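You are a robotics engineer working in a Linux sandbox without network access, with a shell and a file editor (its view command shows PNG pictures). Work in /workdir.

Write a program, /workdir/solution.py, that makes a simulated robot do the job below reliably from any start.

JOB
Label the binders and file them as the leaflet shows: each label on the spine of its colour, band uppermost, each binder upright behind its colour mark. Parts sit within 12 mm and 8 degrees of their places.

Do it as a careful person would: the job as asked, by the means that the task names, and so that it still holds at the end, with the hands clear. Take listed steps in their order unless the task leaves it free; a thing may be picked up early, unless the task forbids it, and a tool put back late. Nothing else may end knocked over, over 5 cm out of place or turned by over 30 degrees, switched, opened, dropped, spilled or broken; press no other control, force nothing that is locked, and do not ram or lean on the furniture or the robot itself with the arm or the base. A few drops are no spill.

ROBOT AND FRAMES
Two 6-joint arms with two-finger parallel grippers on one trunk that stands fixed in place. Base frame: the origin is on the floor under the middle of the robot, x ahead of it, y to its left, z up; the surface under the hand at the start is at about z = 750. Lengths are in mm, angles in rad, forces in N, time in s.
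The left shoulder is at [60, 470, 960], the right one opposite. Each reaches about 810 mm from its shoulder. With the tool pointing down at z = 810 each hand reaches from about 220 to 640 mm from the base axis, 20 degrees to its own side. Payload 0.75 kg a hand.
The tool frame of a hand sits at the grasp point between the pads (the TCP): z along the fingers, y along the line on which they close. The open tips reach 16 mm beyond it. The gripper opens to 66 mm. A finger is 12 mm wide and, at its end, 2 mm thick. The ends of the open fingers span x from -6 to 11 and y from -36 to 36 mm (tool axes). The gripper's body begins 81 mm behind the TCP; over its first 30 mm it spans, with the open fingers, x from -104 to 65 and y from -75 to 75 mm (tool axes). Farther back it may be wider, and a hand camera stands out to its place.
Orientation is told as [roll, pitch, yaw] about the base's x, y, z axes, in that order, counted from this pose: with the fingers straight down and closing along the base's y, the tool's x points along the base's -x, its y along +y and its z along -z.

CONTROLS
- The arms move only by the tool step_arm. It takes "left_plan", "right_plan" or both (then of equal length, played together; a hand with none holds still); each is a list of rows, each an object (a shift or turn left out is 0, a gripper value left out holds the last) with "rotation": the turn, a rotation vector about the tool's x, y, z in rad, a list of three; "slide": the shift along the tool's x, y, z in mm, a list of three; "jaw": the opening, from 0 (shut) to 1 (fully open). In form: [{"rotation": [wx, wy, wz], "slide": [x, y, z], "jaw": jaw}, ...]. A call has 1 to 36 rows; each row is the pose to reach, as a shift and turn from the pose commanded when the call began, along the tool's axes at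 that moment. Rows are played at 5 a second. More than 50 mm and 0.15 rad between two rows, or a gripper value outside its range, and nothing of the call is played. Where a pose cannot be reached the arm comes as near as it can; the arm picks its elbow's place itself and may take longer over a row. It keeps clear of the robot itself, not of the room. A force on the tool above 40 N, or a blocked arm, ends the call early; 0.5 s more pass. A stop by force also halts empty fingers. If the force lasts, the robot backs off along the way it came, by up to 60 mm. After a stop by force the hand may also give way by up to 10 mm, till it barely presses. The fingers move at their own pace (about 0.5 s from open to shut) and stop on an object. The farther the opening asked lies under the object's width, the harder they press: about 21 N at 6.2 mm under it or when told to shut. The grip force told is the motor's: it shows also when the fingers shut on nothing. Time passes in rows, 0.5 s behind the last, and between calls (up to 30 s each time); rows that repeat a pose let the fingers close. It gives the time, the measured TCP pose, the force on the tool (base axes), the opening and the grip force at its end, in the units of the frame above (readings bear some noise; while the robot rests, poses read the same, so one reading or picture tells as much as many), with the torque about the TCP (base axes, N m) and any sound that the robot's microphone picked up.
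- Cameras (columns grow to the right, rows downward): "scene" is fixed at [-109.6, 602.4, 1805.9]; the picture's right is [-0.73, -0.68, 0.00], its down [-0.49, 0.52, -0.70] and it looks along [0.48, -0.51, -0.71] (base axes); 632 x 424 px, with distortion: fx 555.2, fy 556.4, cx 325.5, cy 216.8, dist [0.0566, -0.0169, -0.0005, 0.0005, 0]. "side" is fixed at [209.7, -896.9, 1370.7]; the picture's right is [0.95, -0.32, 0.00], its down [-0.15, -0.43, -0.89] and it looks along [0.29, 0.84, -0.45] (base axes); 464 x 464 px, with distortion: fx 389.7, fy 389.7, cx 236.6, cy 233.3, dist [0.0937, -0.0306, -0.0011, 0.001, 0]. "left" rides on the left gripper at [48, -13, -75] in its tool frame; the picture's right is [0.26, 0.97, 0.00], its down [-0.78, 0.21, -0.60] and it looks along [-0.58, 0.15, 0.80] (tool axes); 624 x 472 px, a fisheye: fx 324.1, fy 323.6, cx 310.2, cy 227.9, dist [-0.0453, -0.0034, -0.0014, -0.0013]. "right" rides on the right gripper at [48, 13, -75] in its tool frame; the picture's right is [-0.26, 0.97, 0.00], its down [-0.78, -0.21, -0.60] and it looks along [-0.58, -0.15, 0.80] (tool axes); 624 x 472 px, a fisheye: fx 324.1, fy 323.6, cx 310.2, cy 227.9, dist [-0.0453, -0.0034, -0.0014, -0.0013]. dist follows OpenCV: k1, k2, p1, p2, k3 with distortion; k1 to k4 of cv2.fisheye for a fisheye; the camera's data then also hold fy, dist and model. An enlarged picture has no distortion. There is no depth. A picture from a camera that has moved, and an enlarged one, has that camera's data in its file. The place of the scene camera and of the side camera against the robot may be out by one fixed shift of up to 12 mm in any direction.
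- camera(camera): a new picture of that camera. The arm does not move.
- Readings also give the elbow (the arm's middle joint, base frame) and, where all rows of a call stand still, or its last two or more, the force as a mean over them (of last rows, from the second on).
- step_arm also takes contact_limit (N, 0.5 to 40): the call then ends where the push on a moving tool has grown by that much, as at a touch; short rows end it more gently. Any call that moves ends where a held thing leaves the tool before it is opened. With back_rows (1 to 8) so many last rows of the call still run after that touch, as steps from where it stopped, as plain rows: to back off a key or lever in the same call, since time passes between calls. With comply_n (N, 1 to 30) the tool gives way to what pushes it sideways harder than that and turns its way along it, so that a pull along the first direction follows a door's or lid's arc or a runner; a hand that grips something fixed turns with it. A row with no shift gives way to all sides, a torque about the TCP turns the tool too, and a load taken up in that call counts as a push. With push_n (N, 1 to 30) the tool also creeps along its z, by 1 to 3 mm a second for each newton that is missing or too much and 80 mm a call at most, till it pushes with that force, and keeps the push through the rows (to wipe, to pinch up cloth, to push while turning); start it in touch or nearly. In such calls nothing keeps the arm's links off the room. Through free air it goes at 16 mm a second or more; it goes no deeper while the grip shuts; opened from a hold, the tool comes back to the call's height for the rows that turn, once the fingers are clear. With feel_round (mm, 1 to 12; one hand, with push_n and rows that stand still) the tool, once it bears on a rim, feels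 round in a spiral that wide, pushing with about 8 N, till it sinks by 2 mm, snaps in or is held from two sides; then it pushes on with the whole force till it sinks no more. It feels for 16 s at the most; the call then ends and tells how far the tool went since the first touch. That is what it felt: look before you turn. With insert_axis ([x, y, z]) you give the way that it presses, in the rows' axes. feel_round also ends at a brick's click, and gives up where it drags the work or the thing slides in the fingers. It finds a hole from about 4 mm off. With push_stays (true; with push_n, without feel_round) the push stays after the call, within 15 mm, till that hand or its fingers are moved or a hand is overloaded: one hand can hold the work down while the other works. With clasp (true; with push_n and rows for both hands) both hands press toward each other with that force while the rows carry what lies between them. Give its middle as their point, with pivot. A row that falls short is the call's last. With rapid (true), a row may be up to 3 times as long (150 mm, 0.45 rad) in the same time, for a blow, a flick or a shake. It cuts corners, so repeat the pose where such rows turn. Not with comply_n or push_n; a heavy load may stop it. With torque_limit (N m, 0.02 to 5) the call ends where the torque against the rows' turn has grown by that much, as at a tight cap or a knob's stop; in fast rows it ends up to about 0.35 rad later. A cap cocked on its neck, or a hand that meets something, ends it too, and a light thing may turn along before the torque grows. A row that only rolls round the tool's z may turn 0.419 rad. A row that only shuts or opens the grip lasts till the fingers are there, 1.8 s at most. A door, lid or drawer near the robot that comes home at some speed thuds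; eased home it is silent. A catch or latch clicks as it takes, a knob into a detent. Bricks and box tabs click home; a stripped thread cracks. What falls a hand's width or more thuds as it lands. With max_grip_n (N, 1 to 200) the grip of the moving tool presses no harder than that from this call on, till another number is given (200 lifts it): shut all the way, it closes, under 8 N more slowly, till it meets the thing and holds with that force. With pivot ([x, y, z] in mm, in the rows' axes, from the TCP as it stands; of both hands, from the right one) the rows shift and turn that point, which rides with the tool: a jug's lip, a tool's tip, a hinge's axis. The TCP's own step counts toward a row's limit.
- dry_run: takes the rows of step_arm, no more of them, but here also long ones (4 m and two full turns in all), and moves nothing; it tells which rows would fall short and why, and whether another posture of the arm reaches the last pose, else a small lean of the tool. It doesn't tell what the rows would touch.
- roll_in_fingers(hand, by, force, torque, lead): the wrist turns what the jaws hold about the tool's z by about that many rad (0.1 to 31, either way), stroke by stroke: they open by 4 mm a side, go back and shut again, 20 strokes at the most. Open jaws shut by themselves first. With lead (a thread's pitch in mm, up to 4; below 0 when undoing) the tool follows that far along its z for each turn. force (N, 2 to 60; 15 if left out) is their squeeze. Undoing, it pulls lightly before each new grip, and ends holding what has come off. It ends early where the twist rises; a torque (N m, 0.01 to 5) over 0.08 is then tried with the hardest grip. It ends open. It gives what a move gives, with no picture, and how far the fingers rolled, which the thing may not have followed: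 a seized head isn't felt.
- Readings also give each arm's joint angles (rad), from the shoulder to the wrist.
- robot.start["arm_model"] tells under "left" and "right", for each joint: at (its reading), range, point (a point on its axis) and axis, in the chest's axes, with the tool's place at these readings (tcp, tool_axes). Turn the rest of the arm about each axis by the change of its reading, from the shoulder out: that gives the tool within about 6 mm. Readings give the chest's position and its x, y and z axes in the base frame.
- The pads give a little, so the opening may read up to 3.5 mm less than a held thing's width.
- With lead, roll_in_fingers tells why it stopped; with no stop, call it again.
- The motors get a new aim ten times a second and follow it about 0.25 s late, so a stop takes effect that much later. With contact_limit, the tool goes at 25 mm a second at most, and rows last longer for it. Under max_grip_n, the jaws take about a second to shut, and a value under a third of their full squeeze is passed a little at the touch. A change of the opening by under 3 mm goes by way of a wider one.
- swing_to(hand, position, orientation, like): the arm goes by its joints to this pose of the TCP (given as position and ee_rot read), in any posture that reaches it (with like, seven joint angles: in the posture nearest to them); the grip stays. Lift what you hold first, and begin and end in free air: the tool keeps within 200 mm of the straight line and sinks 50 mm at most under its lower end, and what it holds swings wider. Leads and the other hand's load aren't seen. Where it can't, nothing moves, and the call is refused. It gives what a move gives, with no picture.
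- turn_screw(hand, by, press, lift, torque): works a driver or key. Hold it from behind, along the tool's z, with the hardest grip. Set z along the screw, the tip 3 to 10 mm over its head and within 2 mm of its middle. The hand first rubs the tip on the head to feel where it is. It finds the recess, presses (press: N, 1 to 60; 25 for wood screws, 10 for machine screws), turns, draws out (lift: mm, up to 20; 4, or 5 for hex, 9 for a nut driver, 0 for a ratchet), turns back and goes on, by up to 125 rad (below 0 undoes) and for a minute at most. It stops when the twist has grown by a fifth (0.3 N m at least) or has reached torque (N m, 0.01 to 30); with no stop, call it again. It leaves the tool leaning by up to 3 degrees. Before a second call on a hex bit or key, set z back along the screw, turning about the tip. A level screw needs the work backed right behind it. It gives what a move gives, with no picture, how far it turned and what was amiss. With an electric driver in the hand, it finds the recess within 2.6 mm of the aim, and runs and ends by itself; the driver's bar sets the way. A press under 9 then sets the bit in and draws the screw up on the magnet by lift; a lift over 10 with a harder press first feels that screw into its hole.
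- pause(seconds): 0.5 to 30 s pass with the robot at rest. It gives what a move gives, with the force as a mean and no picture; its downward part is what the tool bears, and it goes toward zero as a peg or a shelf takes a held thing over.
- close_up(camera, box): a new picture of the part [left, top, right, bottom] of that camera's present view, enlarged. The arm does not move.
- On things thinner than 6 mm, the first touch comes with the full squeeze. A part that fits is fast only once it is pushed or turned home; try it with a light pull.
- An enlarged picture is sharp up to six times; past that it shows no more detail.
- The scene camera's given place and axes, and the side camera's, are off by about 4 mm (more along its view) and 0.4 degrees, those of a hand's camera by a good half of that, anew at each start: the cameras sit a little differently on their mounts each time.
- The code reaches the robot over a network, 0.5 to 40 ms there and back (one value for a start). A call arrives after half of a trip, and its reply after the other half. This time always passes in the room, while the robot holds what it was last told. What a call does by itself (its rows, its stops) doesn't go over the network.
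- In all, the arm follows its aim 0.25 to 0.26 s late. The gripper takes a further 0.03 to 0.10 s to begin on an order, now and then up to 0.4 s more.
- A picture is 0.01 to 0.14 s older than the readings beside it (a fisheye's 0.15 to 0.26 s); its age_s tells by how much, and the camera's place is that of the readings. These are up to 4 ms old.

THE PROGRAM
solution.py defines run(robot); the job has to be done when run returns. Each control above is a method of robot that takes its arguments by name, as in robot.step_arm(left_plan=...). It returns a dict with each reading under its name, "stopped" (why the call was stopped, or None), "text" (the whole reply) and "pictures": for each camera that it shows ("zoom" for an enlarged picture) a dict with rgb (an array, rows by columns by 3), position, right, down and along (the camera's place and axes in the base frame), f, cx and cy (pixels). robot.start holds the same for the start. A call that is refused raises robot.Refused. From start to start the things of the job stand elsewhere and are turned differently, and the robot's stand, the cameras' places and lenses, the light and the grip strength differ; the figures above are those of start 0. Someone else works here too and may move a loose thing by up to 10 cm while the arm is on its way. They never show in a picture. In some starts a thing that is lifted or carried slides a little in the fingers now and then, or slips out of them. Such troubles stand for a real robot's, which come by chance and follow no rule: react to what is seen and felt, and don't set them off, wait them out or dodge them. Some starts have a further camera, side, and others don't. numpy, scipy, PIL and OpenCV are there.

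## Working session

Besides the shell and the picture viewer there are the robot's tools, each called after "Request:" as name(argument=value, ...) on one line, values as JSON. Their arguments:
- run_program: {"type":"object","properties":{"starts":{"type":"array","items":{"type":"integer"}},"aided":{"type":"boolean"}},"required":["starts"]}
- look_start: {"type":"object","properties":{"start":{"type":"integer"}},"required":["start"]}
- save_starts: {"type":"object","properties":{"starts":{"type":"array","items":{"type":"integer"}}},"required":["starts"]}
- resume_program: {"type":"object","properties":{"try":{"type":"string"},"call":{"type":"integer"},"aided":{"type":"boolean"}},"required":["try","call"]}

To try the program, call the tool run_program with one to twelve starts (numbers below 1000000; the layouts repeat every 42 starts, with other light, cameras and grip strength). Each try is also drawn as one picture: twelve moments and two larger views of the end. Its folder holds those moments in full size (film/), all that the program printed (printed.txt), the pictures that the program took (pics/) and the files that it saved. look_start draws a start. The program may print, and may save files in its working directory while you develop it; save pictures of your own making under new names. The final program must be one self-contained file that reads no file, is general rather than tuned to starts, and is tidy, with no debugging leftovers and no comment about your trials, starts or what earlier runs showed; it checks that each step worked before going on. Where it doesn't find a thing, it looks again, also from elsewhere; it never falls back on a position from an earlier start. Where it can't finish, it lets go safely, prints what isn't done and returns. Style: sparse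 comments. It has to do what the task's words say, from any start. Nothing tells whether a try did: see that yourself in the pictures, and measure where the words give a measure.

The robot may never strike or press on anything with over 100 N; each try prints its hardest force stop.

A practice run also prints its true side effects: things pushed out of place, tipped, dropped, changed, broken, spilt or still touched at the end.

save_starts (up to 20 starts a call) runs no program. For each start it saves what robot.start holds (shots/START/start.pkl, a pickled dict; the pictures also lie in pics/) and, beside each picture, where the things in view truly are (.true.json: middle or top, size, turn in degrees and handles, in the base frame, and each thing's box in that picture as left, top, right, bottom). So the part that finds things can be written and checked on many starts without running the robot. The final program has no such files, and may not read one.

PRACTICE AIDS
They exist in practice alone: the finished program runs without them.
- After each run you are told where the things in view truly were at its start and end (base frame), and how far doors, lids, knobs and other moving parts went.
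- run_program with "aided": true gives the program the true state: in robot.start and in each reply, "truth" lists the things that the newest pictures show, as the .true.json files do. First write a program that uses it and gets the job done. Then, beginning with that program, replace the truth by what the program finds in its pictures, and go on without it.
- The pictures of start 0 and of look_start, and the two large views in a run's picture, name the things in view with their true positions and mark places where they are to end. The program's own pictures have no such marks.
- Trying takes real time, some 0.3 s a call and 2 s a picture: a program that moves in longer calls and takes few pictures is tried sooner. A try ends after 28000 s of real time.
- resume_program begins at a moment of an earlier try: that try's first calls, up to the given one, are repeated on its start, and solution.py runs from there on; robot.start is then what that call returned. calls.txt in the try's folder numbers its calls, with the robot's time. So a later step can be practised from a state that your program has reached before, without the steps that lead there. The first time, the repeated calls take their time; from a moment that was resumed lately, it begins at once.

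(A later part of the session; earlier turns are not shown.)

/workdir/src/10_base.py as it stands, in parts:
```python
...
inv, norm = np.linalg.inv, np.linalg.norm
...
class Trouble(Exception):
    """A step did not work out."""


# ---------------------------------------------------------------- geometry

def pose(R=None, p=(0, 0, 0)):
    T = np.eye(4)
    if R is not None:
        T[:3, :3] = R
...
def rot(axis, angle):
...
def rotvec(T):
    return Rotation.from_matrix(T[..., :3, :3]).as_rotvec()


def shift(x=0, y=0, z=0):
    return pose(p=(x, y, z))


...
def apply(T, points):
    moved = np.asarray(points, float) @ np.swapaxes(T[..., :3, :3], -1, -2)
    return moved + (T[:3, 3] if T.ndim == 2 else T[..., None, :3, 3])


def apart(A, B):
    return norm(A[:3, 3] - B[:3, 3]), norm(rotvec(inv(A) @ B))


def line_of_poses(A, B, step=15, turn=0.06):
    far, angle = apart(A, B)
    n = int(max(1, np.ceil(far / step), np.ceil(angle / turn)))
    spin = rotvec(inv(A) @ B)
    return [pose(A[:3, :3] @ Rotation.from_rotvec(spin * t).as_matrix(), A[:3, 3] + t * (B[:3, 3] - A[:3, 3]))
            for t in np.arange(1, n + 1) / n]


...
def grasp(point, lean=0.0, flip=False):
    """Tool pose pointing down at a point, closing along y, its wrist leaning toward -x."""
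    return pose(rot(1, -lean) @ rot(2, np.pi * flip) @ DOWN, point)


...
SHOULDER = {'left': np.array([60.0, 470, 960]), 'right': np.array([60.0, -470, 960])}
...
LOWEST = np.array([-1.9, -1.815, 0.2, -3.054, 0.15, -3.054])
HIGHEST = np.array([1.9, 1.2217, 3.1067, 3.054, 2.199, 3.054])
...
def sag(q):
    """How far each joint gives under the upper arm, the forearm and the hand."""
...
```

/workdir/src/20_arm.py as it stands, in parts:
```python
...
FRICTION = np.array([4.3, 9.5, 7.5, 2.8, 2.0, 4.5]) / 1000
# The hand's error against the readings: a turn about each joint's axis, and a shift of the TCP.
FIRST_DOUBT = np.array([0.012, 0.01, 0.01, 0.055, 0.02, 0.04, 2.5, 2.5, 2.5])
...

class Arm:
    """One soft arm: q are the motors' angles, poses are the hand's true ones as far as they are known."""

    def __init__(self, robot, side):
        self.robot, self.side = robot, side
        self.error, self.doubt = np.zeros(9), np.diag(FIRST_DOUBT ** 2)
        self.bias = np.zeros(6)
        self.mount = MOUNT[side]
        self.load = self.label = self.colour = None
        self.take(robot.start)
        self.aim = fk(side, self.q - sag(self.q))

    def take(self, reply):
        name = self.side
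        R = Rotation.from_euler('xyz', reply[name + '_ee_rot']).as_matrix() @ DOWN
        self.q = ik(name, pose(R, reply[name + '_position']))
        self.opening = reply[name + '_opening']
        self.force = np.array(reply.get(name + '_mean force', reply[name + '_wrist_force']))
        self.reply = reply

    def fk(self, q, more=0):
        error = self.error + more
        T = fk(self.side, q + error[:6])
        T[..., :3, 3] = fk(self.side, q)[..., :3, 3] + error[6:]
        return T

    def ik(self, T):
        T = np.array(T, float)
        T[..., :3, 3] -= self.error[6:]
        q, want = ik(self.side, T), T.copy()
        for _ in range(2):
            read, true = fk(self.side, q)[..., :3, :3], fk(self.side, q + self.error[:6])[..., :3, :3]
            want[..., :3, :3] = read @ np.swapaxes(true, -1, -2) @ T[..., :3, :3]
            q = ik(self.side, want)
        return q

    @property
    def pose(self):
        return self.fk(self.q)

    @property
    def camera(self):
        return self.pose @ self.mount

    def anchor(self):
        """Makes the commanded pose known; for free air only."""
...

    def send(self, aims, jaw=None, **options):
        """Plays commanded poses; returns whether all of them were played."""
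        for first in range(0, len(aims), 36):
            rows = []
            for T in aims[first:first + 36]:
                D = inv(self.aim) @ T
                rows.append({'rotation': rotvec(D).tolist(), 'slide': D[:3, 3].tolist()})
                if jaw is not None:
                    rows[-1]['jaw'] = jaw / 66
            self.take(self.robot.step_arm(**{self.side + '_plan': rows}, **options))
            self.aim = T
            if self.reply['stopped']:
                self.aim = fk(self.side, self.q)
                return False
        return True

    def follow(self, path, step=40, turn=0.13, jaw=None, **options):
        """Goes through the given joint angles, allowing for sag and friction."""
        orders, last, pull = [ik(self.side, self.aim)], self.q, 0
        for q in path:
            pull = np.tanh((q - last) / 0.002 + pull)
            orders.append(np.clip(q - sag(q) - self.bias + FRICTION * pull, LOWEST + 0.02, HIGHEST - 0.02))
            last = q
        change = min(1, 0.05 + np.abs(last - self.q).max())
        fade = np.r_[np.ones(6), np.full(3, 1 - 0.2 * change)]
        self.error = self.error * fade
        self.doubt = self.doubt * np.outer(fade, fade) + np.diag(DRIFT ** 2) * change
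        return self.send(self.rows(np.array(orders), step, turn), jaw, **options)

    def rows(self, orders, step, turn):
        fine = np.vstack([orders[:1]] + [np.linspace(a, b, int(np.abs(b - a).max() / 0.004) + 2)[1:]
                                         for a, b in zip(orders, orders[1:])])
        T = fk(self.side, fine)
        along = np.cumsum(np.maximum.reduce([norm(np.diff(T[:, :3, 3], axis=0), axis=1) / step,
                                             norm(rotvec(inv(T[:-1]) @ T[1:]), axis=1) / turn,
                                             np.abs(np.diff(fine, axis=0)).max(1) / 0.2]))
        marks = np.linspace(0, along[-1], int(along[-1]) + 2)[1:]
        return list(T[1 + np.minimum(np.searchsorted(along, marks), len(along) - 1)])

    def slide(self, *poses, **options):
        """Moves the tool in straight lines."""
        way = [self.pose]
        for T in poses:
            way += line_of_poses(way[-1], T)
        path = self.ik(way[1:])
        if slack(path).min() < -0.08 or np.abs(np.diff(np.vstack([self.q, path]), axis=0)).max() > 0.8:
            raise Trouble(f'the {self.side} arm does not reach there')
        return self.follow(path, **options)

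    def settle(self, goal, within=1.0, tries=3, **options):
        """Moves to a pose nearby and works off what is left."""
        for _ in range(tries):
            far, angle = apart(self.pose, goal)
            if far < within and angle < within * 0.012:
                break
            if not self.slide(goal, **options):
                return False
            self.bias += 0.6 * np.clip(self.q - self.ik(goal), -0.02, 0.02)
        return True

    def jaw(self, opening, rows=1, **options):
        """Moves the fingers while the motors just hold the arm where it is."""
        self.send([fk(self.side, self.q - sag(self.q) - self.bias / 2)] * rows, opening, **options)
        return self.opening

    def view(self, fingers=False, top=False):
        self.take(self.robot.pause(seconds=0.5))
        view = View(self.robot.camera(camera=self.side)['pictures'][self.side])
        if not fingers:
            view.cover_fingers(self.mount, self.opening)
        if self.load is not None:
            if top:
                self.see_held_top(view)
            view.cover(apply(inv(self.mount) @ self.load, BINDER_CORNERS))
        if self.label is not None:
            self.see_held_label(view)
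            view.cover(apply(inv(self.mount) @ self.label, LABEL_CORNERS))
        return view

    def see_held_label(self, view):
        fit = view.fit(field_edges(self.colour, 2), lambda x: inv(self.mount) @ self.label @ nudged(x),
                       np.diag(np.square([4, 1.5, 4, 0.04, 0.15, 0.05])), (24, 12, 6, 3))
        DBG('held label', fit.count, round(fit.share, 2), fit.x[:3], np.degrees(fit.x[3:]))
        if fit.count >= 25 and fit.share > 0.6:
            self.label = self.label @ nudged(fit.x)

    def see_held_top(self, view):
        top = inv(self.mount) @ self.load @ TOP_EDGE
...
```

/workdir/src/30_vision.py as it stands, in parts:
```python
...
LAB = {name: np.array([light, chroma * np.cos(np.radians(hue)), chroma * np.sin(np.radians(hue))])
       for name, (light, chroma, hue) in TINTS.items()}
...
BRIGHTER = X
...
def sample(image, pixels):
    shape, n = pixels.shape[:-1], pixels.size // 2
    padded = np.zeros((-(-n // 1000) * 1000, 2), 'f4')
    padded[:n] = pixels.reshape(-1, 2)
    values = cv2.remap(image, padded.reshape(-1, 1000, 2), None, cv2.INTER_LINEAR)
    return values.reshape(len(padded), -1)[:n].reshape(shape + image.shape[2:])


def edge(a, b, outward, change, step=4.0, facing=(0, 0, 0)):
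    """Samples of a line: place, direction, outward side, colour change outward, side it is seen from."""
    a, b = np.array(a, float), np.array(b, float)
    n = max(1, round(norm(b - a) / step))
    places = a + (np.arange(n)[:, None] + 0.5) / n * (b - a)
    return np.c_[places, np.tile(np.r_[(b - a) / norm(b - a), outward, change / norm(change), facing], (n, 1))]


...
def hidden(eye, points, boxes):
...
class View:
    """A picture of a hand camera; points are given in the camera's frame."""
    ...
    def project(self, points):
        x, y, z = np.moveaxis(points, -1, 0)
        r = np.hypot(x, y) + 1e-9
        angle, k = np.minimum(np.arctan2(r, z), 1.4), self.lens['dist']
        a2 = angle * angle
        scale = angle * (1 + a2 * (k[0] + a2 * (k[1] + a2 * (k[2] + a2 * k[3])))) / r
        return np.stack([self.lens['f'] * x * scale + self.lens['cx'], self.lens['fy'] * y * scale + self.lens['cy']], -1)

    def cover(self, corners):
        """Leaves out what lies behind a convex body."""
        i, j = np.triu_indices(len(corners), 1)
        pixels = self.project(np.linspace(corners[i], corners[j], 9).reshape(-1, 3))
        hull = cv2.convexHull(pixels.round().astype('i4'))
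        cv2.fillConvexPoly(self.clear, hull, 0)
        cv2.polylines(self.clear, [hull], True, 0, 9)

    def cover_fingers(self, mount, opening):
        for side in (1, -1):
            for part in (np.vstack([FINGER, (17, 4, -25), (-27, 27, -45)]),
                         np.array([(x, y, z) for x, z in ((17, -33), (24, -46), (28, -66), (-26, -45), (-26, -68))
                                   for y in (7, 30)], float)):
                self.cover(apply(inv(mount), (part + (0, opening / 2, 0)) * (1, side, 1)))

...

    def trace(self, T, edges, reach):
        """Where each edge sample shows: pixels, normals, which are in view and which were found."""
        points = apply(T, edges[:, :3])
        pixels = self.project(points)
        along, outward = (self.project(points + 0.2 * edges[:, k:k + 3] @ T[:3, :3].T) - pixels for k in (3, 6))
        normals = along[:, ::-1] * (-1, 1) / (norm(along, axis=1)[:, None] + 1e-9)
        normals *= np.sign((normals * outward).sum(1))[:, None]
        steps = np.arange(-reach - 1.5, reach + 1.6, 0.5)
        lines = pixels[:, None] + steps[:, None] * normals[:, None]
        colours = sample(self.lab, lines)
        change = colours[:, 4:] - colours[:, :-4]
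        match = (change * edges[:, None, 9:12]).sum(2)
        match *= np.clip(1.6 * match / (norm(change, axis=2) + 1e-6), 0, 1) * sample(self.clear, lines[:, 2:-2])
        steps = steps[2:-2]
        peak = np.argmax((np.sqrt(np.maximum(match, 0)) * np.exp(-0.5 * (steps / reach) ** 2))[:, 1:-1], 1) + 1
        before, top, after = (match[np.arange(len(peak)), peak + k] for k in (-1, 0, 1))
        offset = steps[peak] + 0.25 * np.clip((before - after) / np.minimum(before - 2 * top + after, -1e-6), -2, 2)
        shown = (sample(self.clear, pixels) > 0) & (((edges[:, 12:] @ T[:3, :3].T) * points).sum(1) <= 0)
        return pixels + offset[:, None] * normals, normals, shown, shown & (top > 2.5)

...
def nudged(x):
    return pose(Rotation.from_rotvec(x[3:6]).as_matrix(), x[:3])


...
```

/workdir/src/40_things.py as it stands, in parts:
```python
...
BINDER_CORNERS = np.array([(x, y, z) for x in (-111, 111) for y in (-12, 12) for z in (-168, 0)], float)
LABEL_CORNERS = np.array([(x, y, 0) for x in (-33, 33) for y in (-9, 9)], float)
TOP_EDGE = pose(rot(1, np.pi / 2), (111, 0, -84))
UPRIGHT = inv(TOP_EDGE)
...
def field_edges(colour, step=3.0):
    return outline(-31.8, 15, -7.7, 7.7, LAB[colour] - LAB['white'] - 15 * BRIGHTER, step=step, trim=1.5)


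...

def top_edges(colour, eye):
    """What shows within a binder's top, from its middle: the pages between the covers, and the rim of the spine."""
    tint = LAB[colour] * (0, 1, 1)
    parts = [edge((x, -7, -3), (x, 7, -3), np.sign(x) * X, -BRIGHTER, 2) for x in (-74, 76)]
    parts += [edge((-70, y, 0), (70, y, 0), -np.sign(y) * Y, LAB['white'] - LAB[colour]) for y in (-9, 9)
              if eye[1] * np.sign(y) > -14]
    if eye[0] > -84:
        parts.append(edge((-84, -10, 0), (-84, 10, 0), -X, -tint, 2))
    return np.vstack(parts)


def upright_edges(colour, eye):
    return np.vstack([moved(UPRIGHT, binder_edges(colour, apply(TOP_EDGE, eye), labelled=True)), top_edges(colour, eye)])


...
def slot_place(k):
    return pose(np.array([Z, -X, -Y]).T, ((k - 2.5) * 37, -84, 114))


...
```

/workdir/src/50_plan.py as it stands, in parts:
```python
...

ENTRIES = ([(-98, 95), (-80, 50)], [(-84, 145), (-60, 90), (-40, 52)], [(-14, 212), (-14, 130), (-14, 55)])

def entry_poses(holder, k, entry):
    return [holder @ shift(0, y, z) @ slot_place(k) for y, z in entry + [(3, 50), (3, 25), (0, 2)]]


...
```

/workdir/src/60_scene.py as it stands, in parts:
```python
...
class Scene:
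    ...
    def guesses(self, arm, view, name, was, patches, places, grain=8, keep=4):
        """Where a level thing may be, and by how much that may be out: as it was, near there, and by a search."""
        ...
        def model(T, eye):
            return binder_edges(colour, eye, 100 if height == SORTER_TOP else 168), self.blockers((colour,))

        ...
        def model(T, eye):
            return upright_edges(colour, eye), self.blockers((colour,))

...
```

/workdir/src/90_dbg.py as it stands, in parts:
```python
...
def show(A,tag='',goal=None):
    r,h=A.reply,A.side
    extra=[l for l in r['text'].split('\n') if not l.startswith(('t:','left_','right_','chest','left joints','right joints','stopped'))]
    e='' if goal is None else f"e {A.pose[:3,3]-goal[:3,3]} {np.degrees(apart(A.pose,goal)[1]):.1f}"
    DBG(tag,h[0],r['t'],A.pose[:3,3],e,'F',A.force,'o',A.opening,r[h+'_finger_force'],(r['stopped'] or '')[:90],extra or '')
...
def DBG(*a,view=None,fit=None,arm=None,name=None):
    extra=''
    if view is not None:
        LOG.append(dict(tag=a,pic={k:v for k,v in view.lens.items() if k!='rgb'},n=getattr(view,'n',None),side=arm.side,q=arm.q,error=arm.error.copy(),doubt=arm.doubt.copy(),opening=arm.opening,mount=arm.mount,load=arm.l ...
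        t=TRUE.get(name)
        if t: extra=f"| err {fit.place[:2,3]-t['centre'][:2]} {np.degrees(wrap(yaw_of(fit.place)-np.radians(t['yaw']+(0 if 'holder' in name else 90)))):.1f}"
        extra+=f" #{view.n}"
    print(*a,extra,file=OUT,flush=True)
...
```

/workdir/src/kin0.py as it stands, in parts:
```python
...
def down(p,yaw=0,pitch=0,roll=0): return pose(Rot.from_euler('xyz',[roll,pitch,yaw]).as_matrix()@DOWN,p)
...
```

```bash
cd /workdir; cp -r src src_v25; python3 - <<'E'
import re
def sub(f,a,b,n=1):
    s=open(f).read(); assert s.count(a)>=1,(f,a); open(f,'w').write(s.replace(a,b) if n==0 else s.replace(a,b,n))
f='src/20_arm.py'
s=open(f).read()
a=s.index("# The hand's error"); b=s.index("class Arm:")
s=s[:a]+'''# The hand's error against the readings: an offset of each joint, and a shift of the TCP.
DRIFT = np.array([0.002, 0.002, 0.003, 0.005, 0.006, 0.005, 1.8, 1.8, 1.6])


def first_doubt():
    """The joints' offsets are large, but leave the TCP near its reading while the tool points down."""
    q = ik('left', grasp(SHOULDER['left'] + (430, 0, -60)))
    levers = (fk('left', q + 1e-4 * np.eye(6)) - fk('left', q))[:, :3, 3] / 1e-4
    doubt = np.diag(np.r_[np.zeros(6), 4, 4, 4, np.ones(6)])
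    doubt[:6, :6] = inv(np.diag(np.array([0.022, 0.015, 0.02, 0.06, 0.025, 0.045]) ** -2) + levers @ levers.T / 3.5 ** 2)
    return doubt


'''+s[b:]
open(f,'w').write(s)
sub(f,"np.zeros(9), np.diag(FIRST_DOUBT ** 2)","np.zeros(9), first_doubt()")
s=open(f).read()
a=s.index("    def fk(self"); b=s.index("    @property\n    def pose")
s=s[:a]+'''    def fk(self, q, more=0):
        error = self.error + more
        return shift(*error[6:]) @ fk(self.side, q + error[:6])

    def ik(self, T):
        return ik(self.side, shift(*-self.error[6:]) @ T) - self.error[:6]

'''+s[b:]
a=s.index("    def send("); b=s.index("    def rows(")
s=s[:a]+'''    def send(self, aims, jaw=None, **options):
        """Plays commanded poses."""
        for first in range(0, len(aims), 36):
            rows = []
            for T in aims[first:first + 36]:
                D = inv(self.aim) @ T
                rows.append({'rotation': rotvec(D).tolist(), 'slide': D[:3, 3].tolist()})
                if jaw is not None:
                    rows[-1]['jaw'] = jaw / 66
            self.take(self.robot.step_arm(**{self.side + '_plan': rows}, **options))
            stopped = self.reply['stopped']
            self.aim = fk(self.side, self.q) if stopped else T
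            self.check_hold()
            if stopped:
                raise Trouble(f'the {self.side} arm was stopped')

    def check_hold(self):
        if self.colour and (self.opening < 12 or 'left the tool' in (self.reply['stopped'] or '')):
            thing, held = ('label', self.label) if self.load is None else ('binder', self.load)
            slip = Slip(self.colour, thing, self.pose @ held)
            self.load = self.label = self.colour = None
            raise slip

    def follow(self, path, step=40, turn=0.13, jaw=None, **options):
        """Goes through the given joint angles, allowing for sag and friction."""
        orders, last, pull = [ik(self.side, self.aim)], self.q, 0
        for q in path:
            pull = np.tanh((q - last) / 0.002 + pull)
            orders.append(np.clip(q - sag(q) - self.bias + FRICTION * pull, LOWEST + 0.02, HIGHEST - 0.02))
            last = q
        change = min(1, 0.05 + np.abs(last - self.q).max())
        fade = np.r_[np.ones(6), np.full(3, 1 - 0.25 * change), np.ones(6)]
        self.error = self.error * fade[:9]
        self.doubt = self.doubt * np.outer(fade, fade) + np.diag(np.r_[DRIFT ** 2, np.zeros(6)]) * change
        self.send(self.rows(np.array(orders), step, turn), jaw, **options)

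'''+s[b:]
a=s.index("        return self.follow(path, **options)")
s=s[:a]+'''        self.follow(path, **options)

    def creep(self, *poses, stage=24, lag=8):
        """Moves in short stages, and returns to where it began when something holds the hand back."""
        way = [self.pose]
        for T in poses:
            for goal in line_of_poses(way[-1], T, stage, 0.2):
                self.slide(goal, step=12)
                if apart(self.pose, goal)[0] > lag:
                    show(self, 'held back', goal)
                    self.slide(*way[::-1], step=15)
                    raise Trouble(f'something is in the way of the {self.side} hand')
                way.append(goal)

    def settle(self, goal, within=1.0, tries=3, **options):
        """Moves to a pose nearby and works off what is left."""
        for _ in range(tries):
            far, angle = apart(self.pose, goal)
            if far < within and angle < within * 0.012:
                break
            self.slide(goal, **options)
            self.bias += 0.6 * np.clip(self.q - self.ik(goal), -0.02, 0.02)

    def jaw(self, opening, rows=1, **options):
        """Moves the fingers while the motors just hold the arm where it is."""
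        self.send([fk(self.side, self.q - sag(self.q) - self.bias / 2)] * rows, opening, **options)
        return self.opening

    def release(self, *openings):
        self.load = self.label = self.colour = None
        for opening in openings:
            self.jaw(opening, 2)

    def picture(self):
        self.take(self.robot.pause(seconds=0.5))
        self.check_hold()
        return View(self.robot.camera(camera=self.side)['pictures'][self.side])

    def view(self, top=False):
        view = self.picture()
        view.cover_fingers(self.mount, self.opening)
        if self.label is not None:
            self.see_held_label(view)
        elif top and self.load is not None:
            self.see_held_top(view)
        return self.cover_held(view)

    def blank_view(self, opening):
        """What the hand and its load would leave free of a picture."""
        view = View(self.robot.start['pictures'][self.side])
        view.cover_fingers(self.mount, opening)
        return self.cover_held(view)

    def cover_held(self, view):
        for held, corners in ((self.load, BINDER_CORNERS), (self.label, LABEL_CORNERS)):
            if held is not None:
                view.cover(apply(inv(self.mount) @ held, corners))
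        return view

    def see_held_label(self, view):
        fits = [(view.fit(field_edges(self.colour, 2), lambda x: inv(self.mount) @ self.label @ guess @ nudged(x),
                          np.diag(np.square([4, 1.5, 4, 0.04, 0.15, 0.05])), (24, 12, 6, 3)), guess)
                for guess in (np.eye(4), shift(z=-5), shift(7), shift(-7), pose(rot(1, 0.2)), pose(rot(1, -0.2)))]
        fit, guess = max(fits, key=lambda pair: pair[0].count * pair[0].share + 4 * (pair is fits[0]))
        change = guess @ nudged(fit.x)
        DBG('held label', fit.count, round(fit.share, 2), change[:3, 3], np.degrees(rotvec(change)), f'#{view.n}')
        if fit.count >= 25 and fit.share > 0.6:
            self.label = self.label @ change

    def see_held_top(self, view):
        top = inv(self.mount) @ self.load @ TOP_EDGE
        edges = top_edges(self.colour, inv(top)[:3, 3], True)
        fits = [(view.fit(edges, lambda x: top @ guess @ nudged(x), np.diag(np.square([3, 1, 4, 0.003, 0.04, 0.006])), (12, 6, 3)), guess)
                for guess in (np.eye(4), shift(z=-9), shift(9), shift(-9), pose(rot(1, 0.1)), pose(rot(1, -0.1)))]
        fit, guess = max(fits, key=lambda pair: pair[0].count + 4 * (pair is fits[0]))
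        change = guess @ nudged(fit.x)
        DBG('held top', fit.count, round(fit.share, 2), change[:3, 3], np.degrees(rotvec(change)), f'#{view.n}')
        if fit.count >= 30 and fit.share > 0.6:
            self.load = self.load @ TOP_EDGE @ shift(change[0, 3], 0, change[2, 3]) @ pose(rot(1, rotvec(change)[1])) @ UPRIGHT

    def locate(self, view, guesses, model, freedom=None, reaches=(14, 8, 4, 3)):
        """Fits a thing's place and the arm's error to a picture; with no freedom given, it is the thing seen last."""
        spread, best = self.doubt + np.diag(np.r_[np.zeros(9), 0.3, 0.3, np.zeros(4)]), None
        if freedom is not None:
            spread[:9, 9:], spread[9:] = 0, np.c_[np.zeros((6, 9)), np.diag(np.square(freedom))]
        for T in guesses:
            eye = self.camera[:3, 3]
            seen, boxes = model(T, apply(inv(T), eye))
            seen = seen[~hidden(eye, apply(T, seen[:, :3]), boxes)]
            if len(seen) < 12:
                continue
            fit = view.fit(seen, lambda x: inv(self.fk(self.q, x[:9]) @ self.mount) @ T @ nudged(x[9:]), spread, reaches)
            fit.place, fit.edges = T @ nudged(fit.x[9:]), seen
            fit.strain = fit.x[:9] @ inv(self.doubt[:9, :9]) @ fit.x[:9]
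            fit.merit = fit.count * fit.share - fit.strain / 2 - 0.4 * min(20, apart(T, guesses[0])[0])
            if best is None or fit.merit > best.merit:
                best = fit
        return best

    def believe(self, fit):
        self.error, self.doubt = self.error + fit.x[:9], fit.spread + np.diag(np.r_[DRIFT ** 2, np.zeros(6)]) * 0.02
        return fit.place

'''
open(f,'w').write(s)
sub('src/10_base.py','''    """A step did not work out."""
''','''    """A step did not work out."""


class Slip(Trouble):
    def __init__(self, colour, thing, place):
        super().__init__(f'the {colour} {thing} slipped out of the fingers')
        self.colour, self.thing, self.place = colour, thing, place
''')
f='src/40_things.py'
s=open(f).read()
a=s.index("def top_edges"); b=s.index("def upright_edges")
s=s[:a]+'''def top_edges(colour, eye, rims=False):
    """What shows of a binder's top, from its middle: the pages sunk between the covers, and the rim of the spine."""
    tint = LAB[colour] * (0, 1, 1)
    parts = [edge((x, -7, -4), (x, 7, -4), np.sign(x) * X, -BRIGHTER, 2) for x in (-74, 76)]
    for side in (1, -1):
        z = 0 if eye[1] * side > 8.8 else -4
        parts.append(edge((-70, 8.8 * side, z), (70, 8.8 * side, z), -side * Y, LAB['white'] - LAB[colour]))
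        if rims and eye[1] * side < 11:
            parts.append(edge((-82, 11 * side, 0), (82, 11 * side, 0), side * Y, -tint))
    if eye[0] > -84:
        parts.append(edge((-84, -10, 0), (-84, 10, 0), -X, -tint, 2))
    return np.vstack(parts)


'''+s[b:]
open(f,'w').write(s)
sub(f,"((k - 2.5) * 37, -84, 114)","((k - 2.5) * 37, -84, 117)")
f='src/50_plan.py'
sub(f,"ENTRIES = ([(-98, 95), (-80, 50)], [(-84, 145), (-60, 90), (-40, 52)], [(-14, 212), (-14, 130), (-14, 55)])","ENTRIES = ([(-98, 92), (-80, 48)], [(-84, 142), (-60, 87), (-40, 50)], [(-14, 209), (-14, 127), (-14, 52)])")
sub(f,"[(3, 50), (3, 25), (0, 2)]","[(3, 48), (3, 22), (0, -1)]")
sub('src/30_vision.py',"""        shown = (sample(self.clear, pixels) > 0) & (((edges[:, 12:] @ T[:3, :3].T) * points).sum(1) <= 0)
""","""        shown = self.shows(T, edges)
""")
sub('src/30_vision.py',"    def trace(self",'''    def shows(self, T, edges):
        points = apply(T, edges[:, :3])
        return (sample(self.clear, self.project(points)) > 0) & (((edges[:, 12:] @ T[:3, :3].T) * points).sum(1) <= 0)

    def trace(self''')
E
grep -n "earlier\|last_fit\|fingers=True" src/[3-7]0*
```

```text
src/50_plan.py:17:def balls(arm, q, opening, load=None, fingers=True):
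src/50_plan.py:39:def comfort(arm, poses, boxes, opening=30, load=None, fingers=True):
src/60_scene.py:75:            fit = arm.view(fingers=True).fit(finger_edges(arm.opening), lambda x: inv(MOUNT[side] @ nudged(x)),
src/60_scene.py:175:    def see_block(self, arm, view, places=None, earlier=None):
src/60_scene.py:189:                             (20, 20, 0.3, 0.002, 0.002, 0.08), None if wide else earlier)
src/60_scene.py:213:    def look_at_block(self, arm, avoid=(), earlier=None):
src/60_scene.py:215:        if not self.look_at(arm, points, 300, lambda view: self.see_block(arm, view, earlier=earlier), avoid):
src/60_scene.py:221:            self.look_at_block(arm, [arm.pose], arm.last_fit)
```

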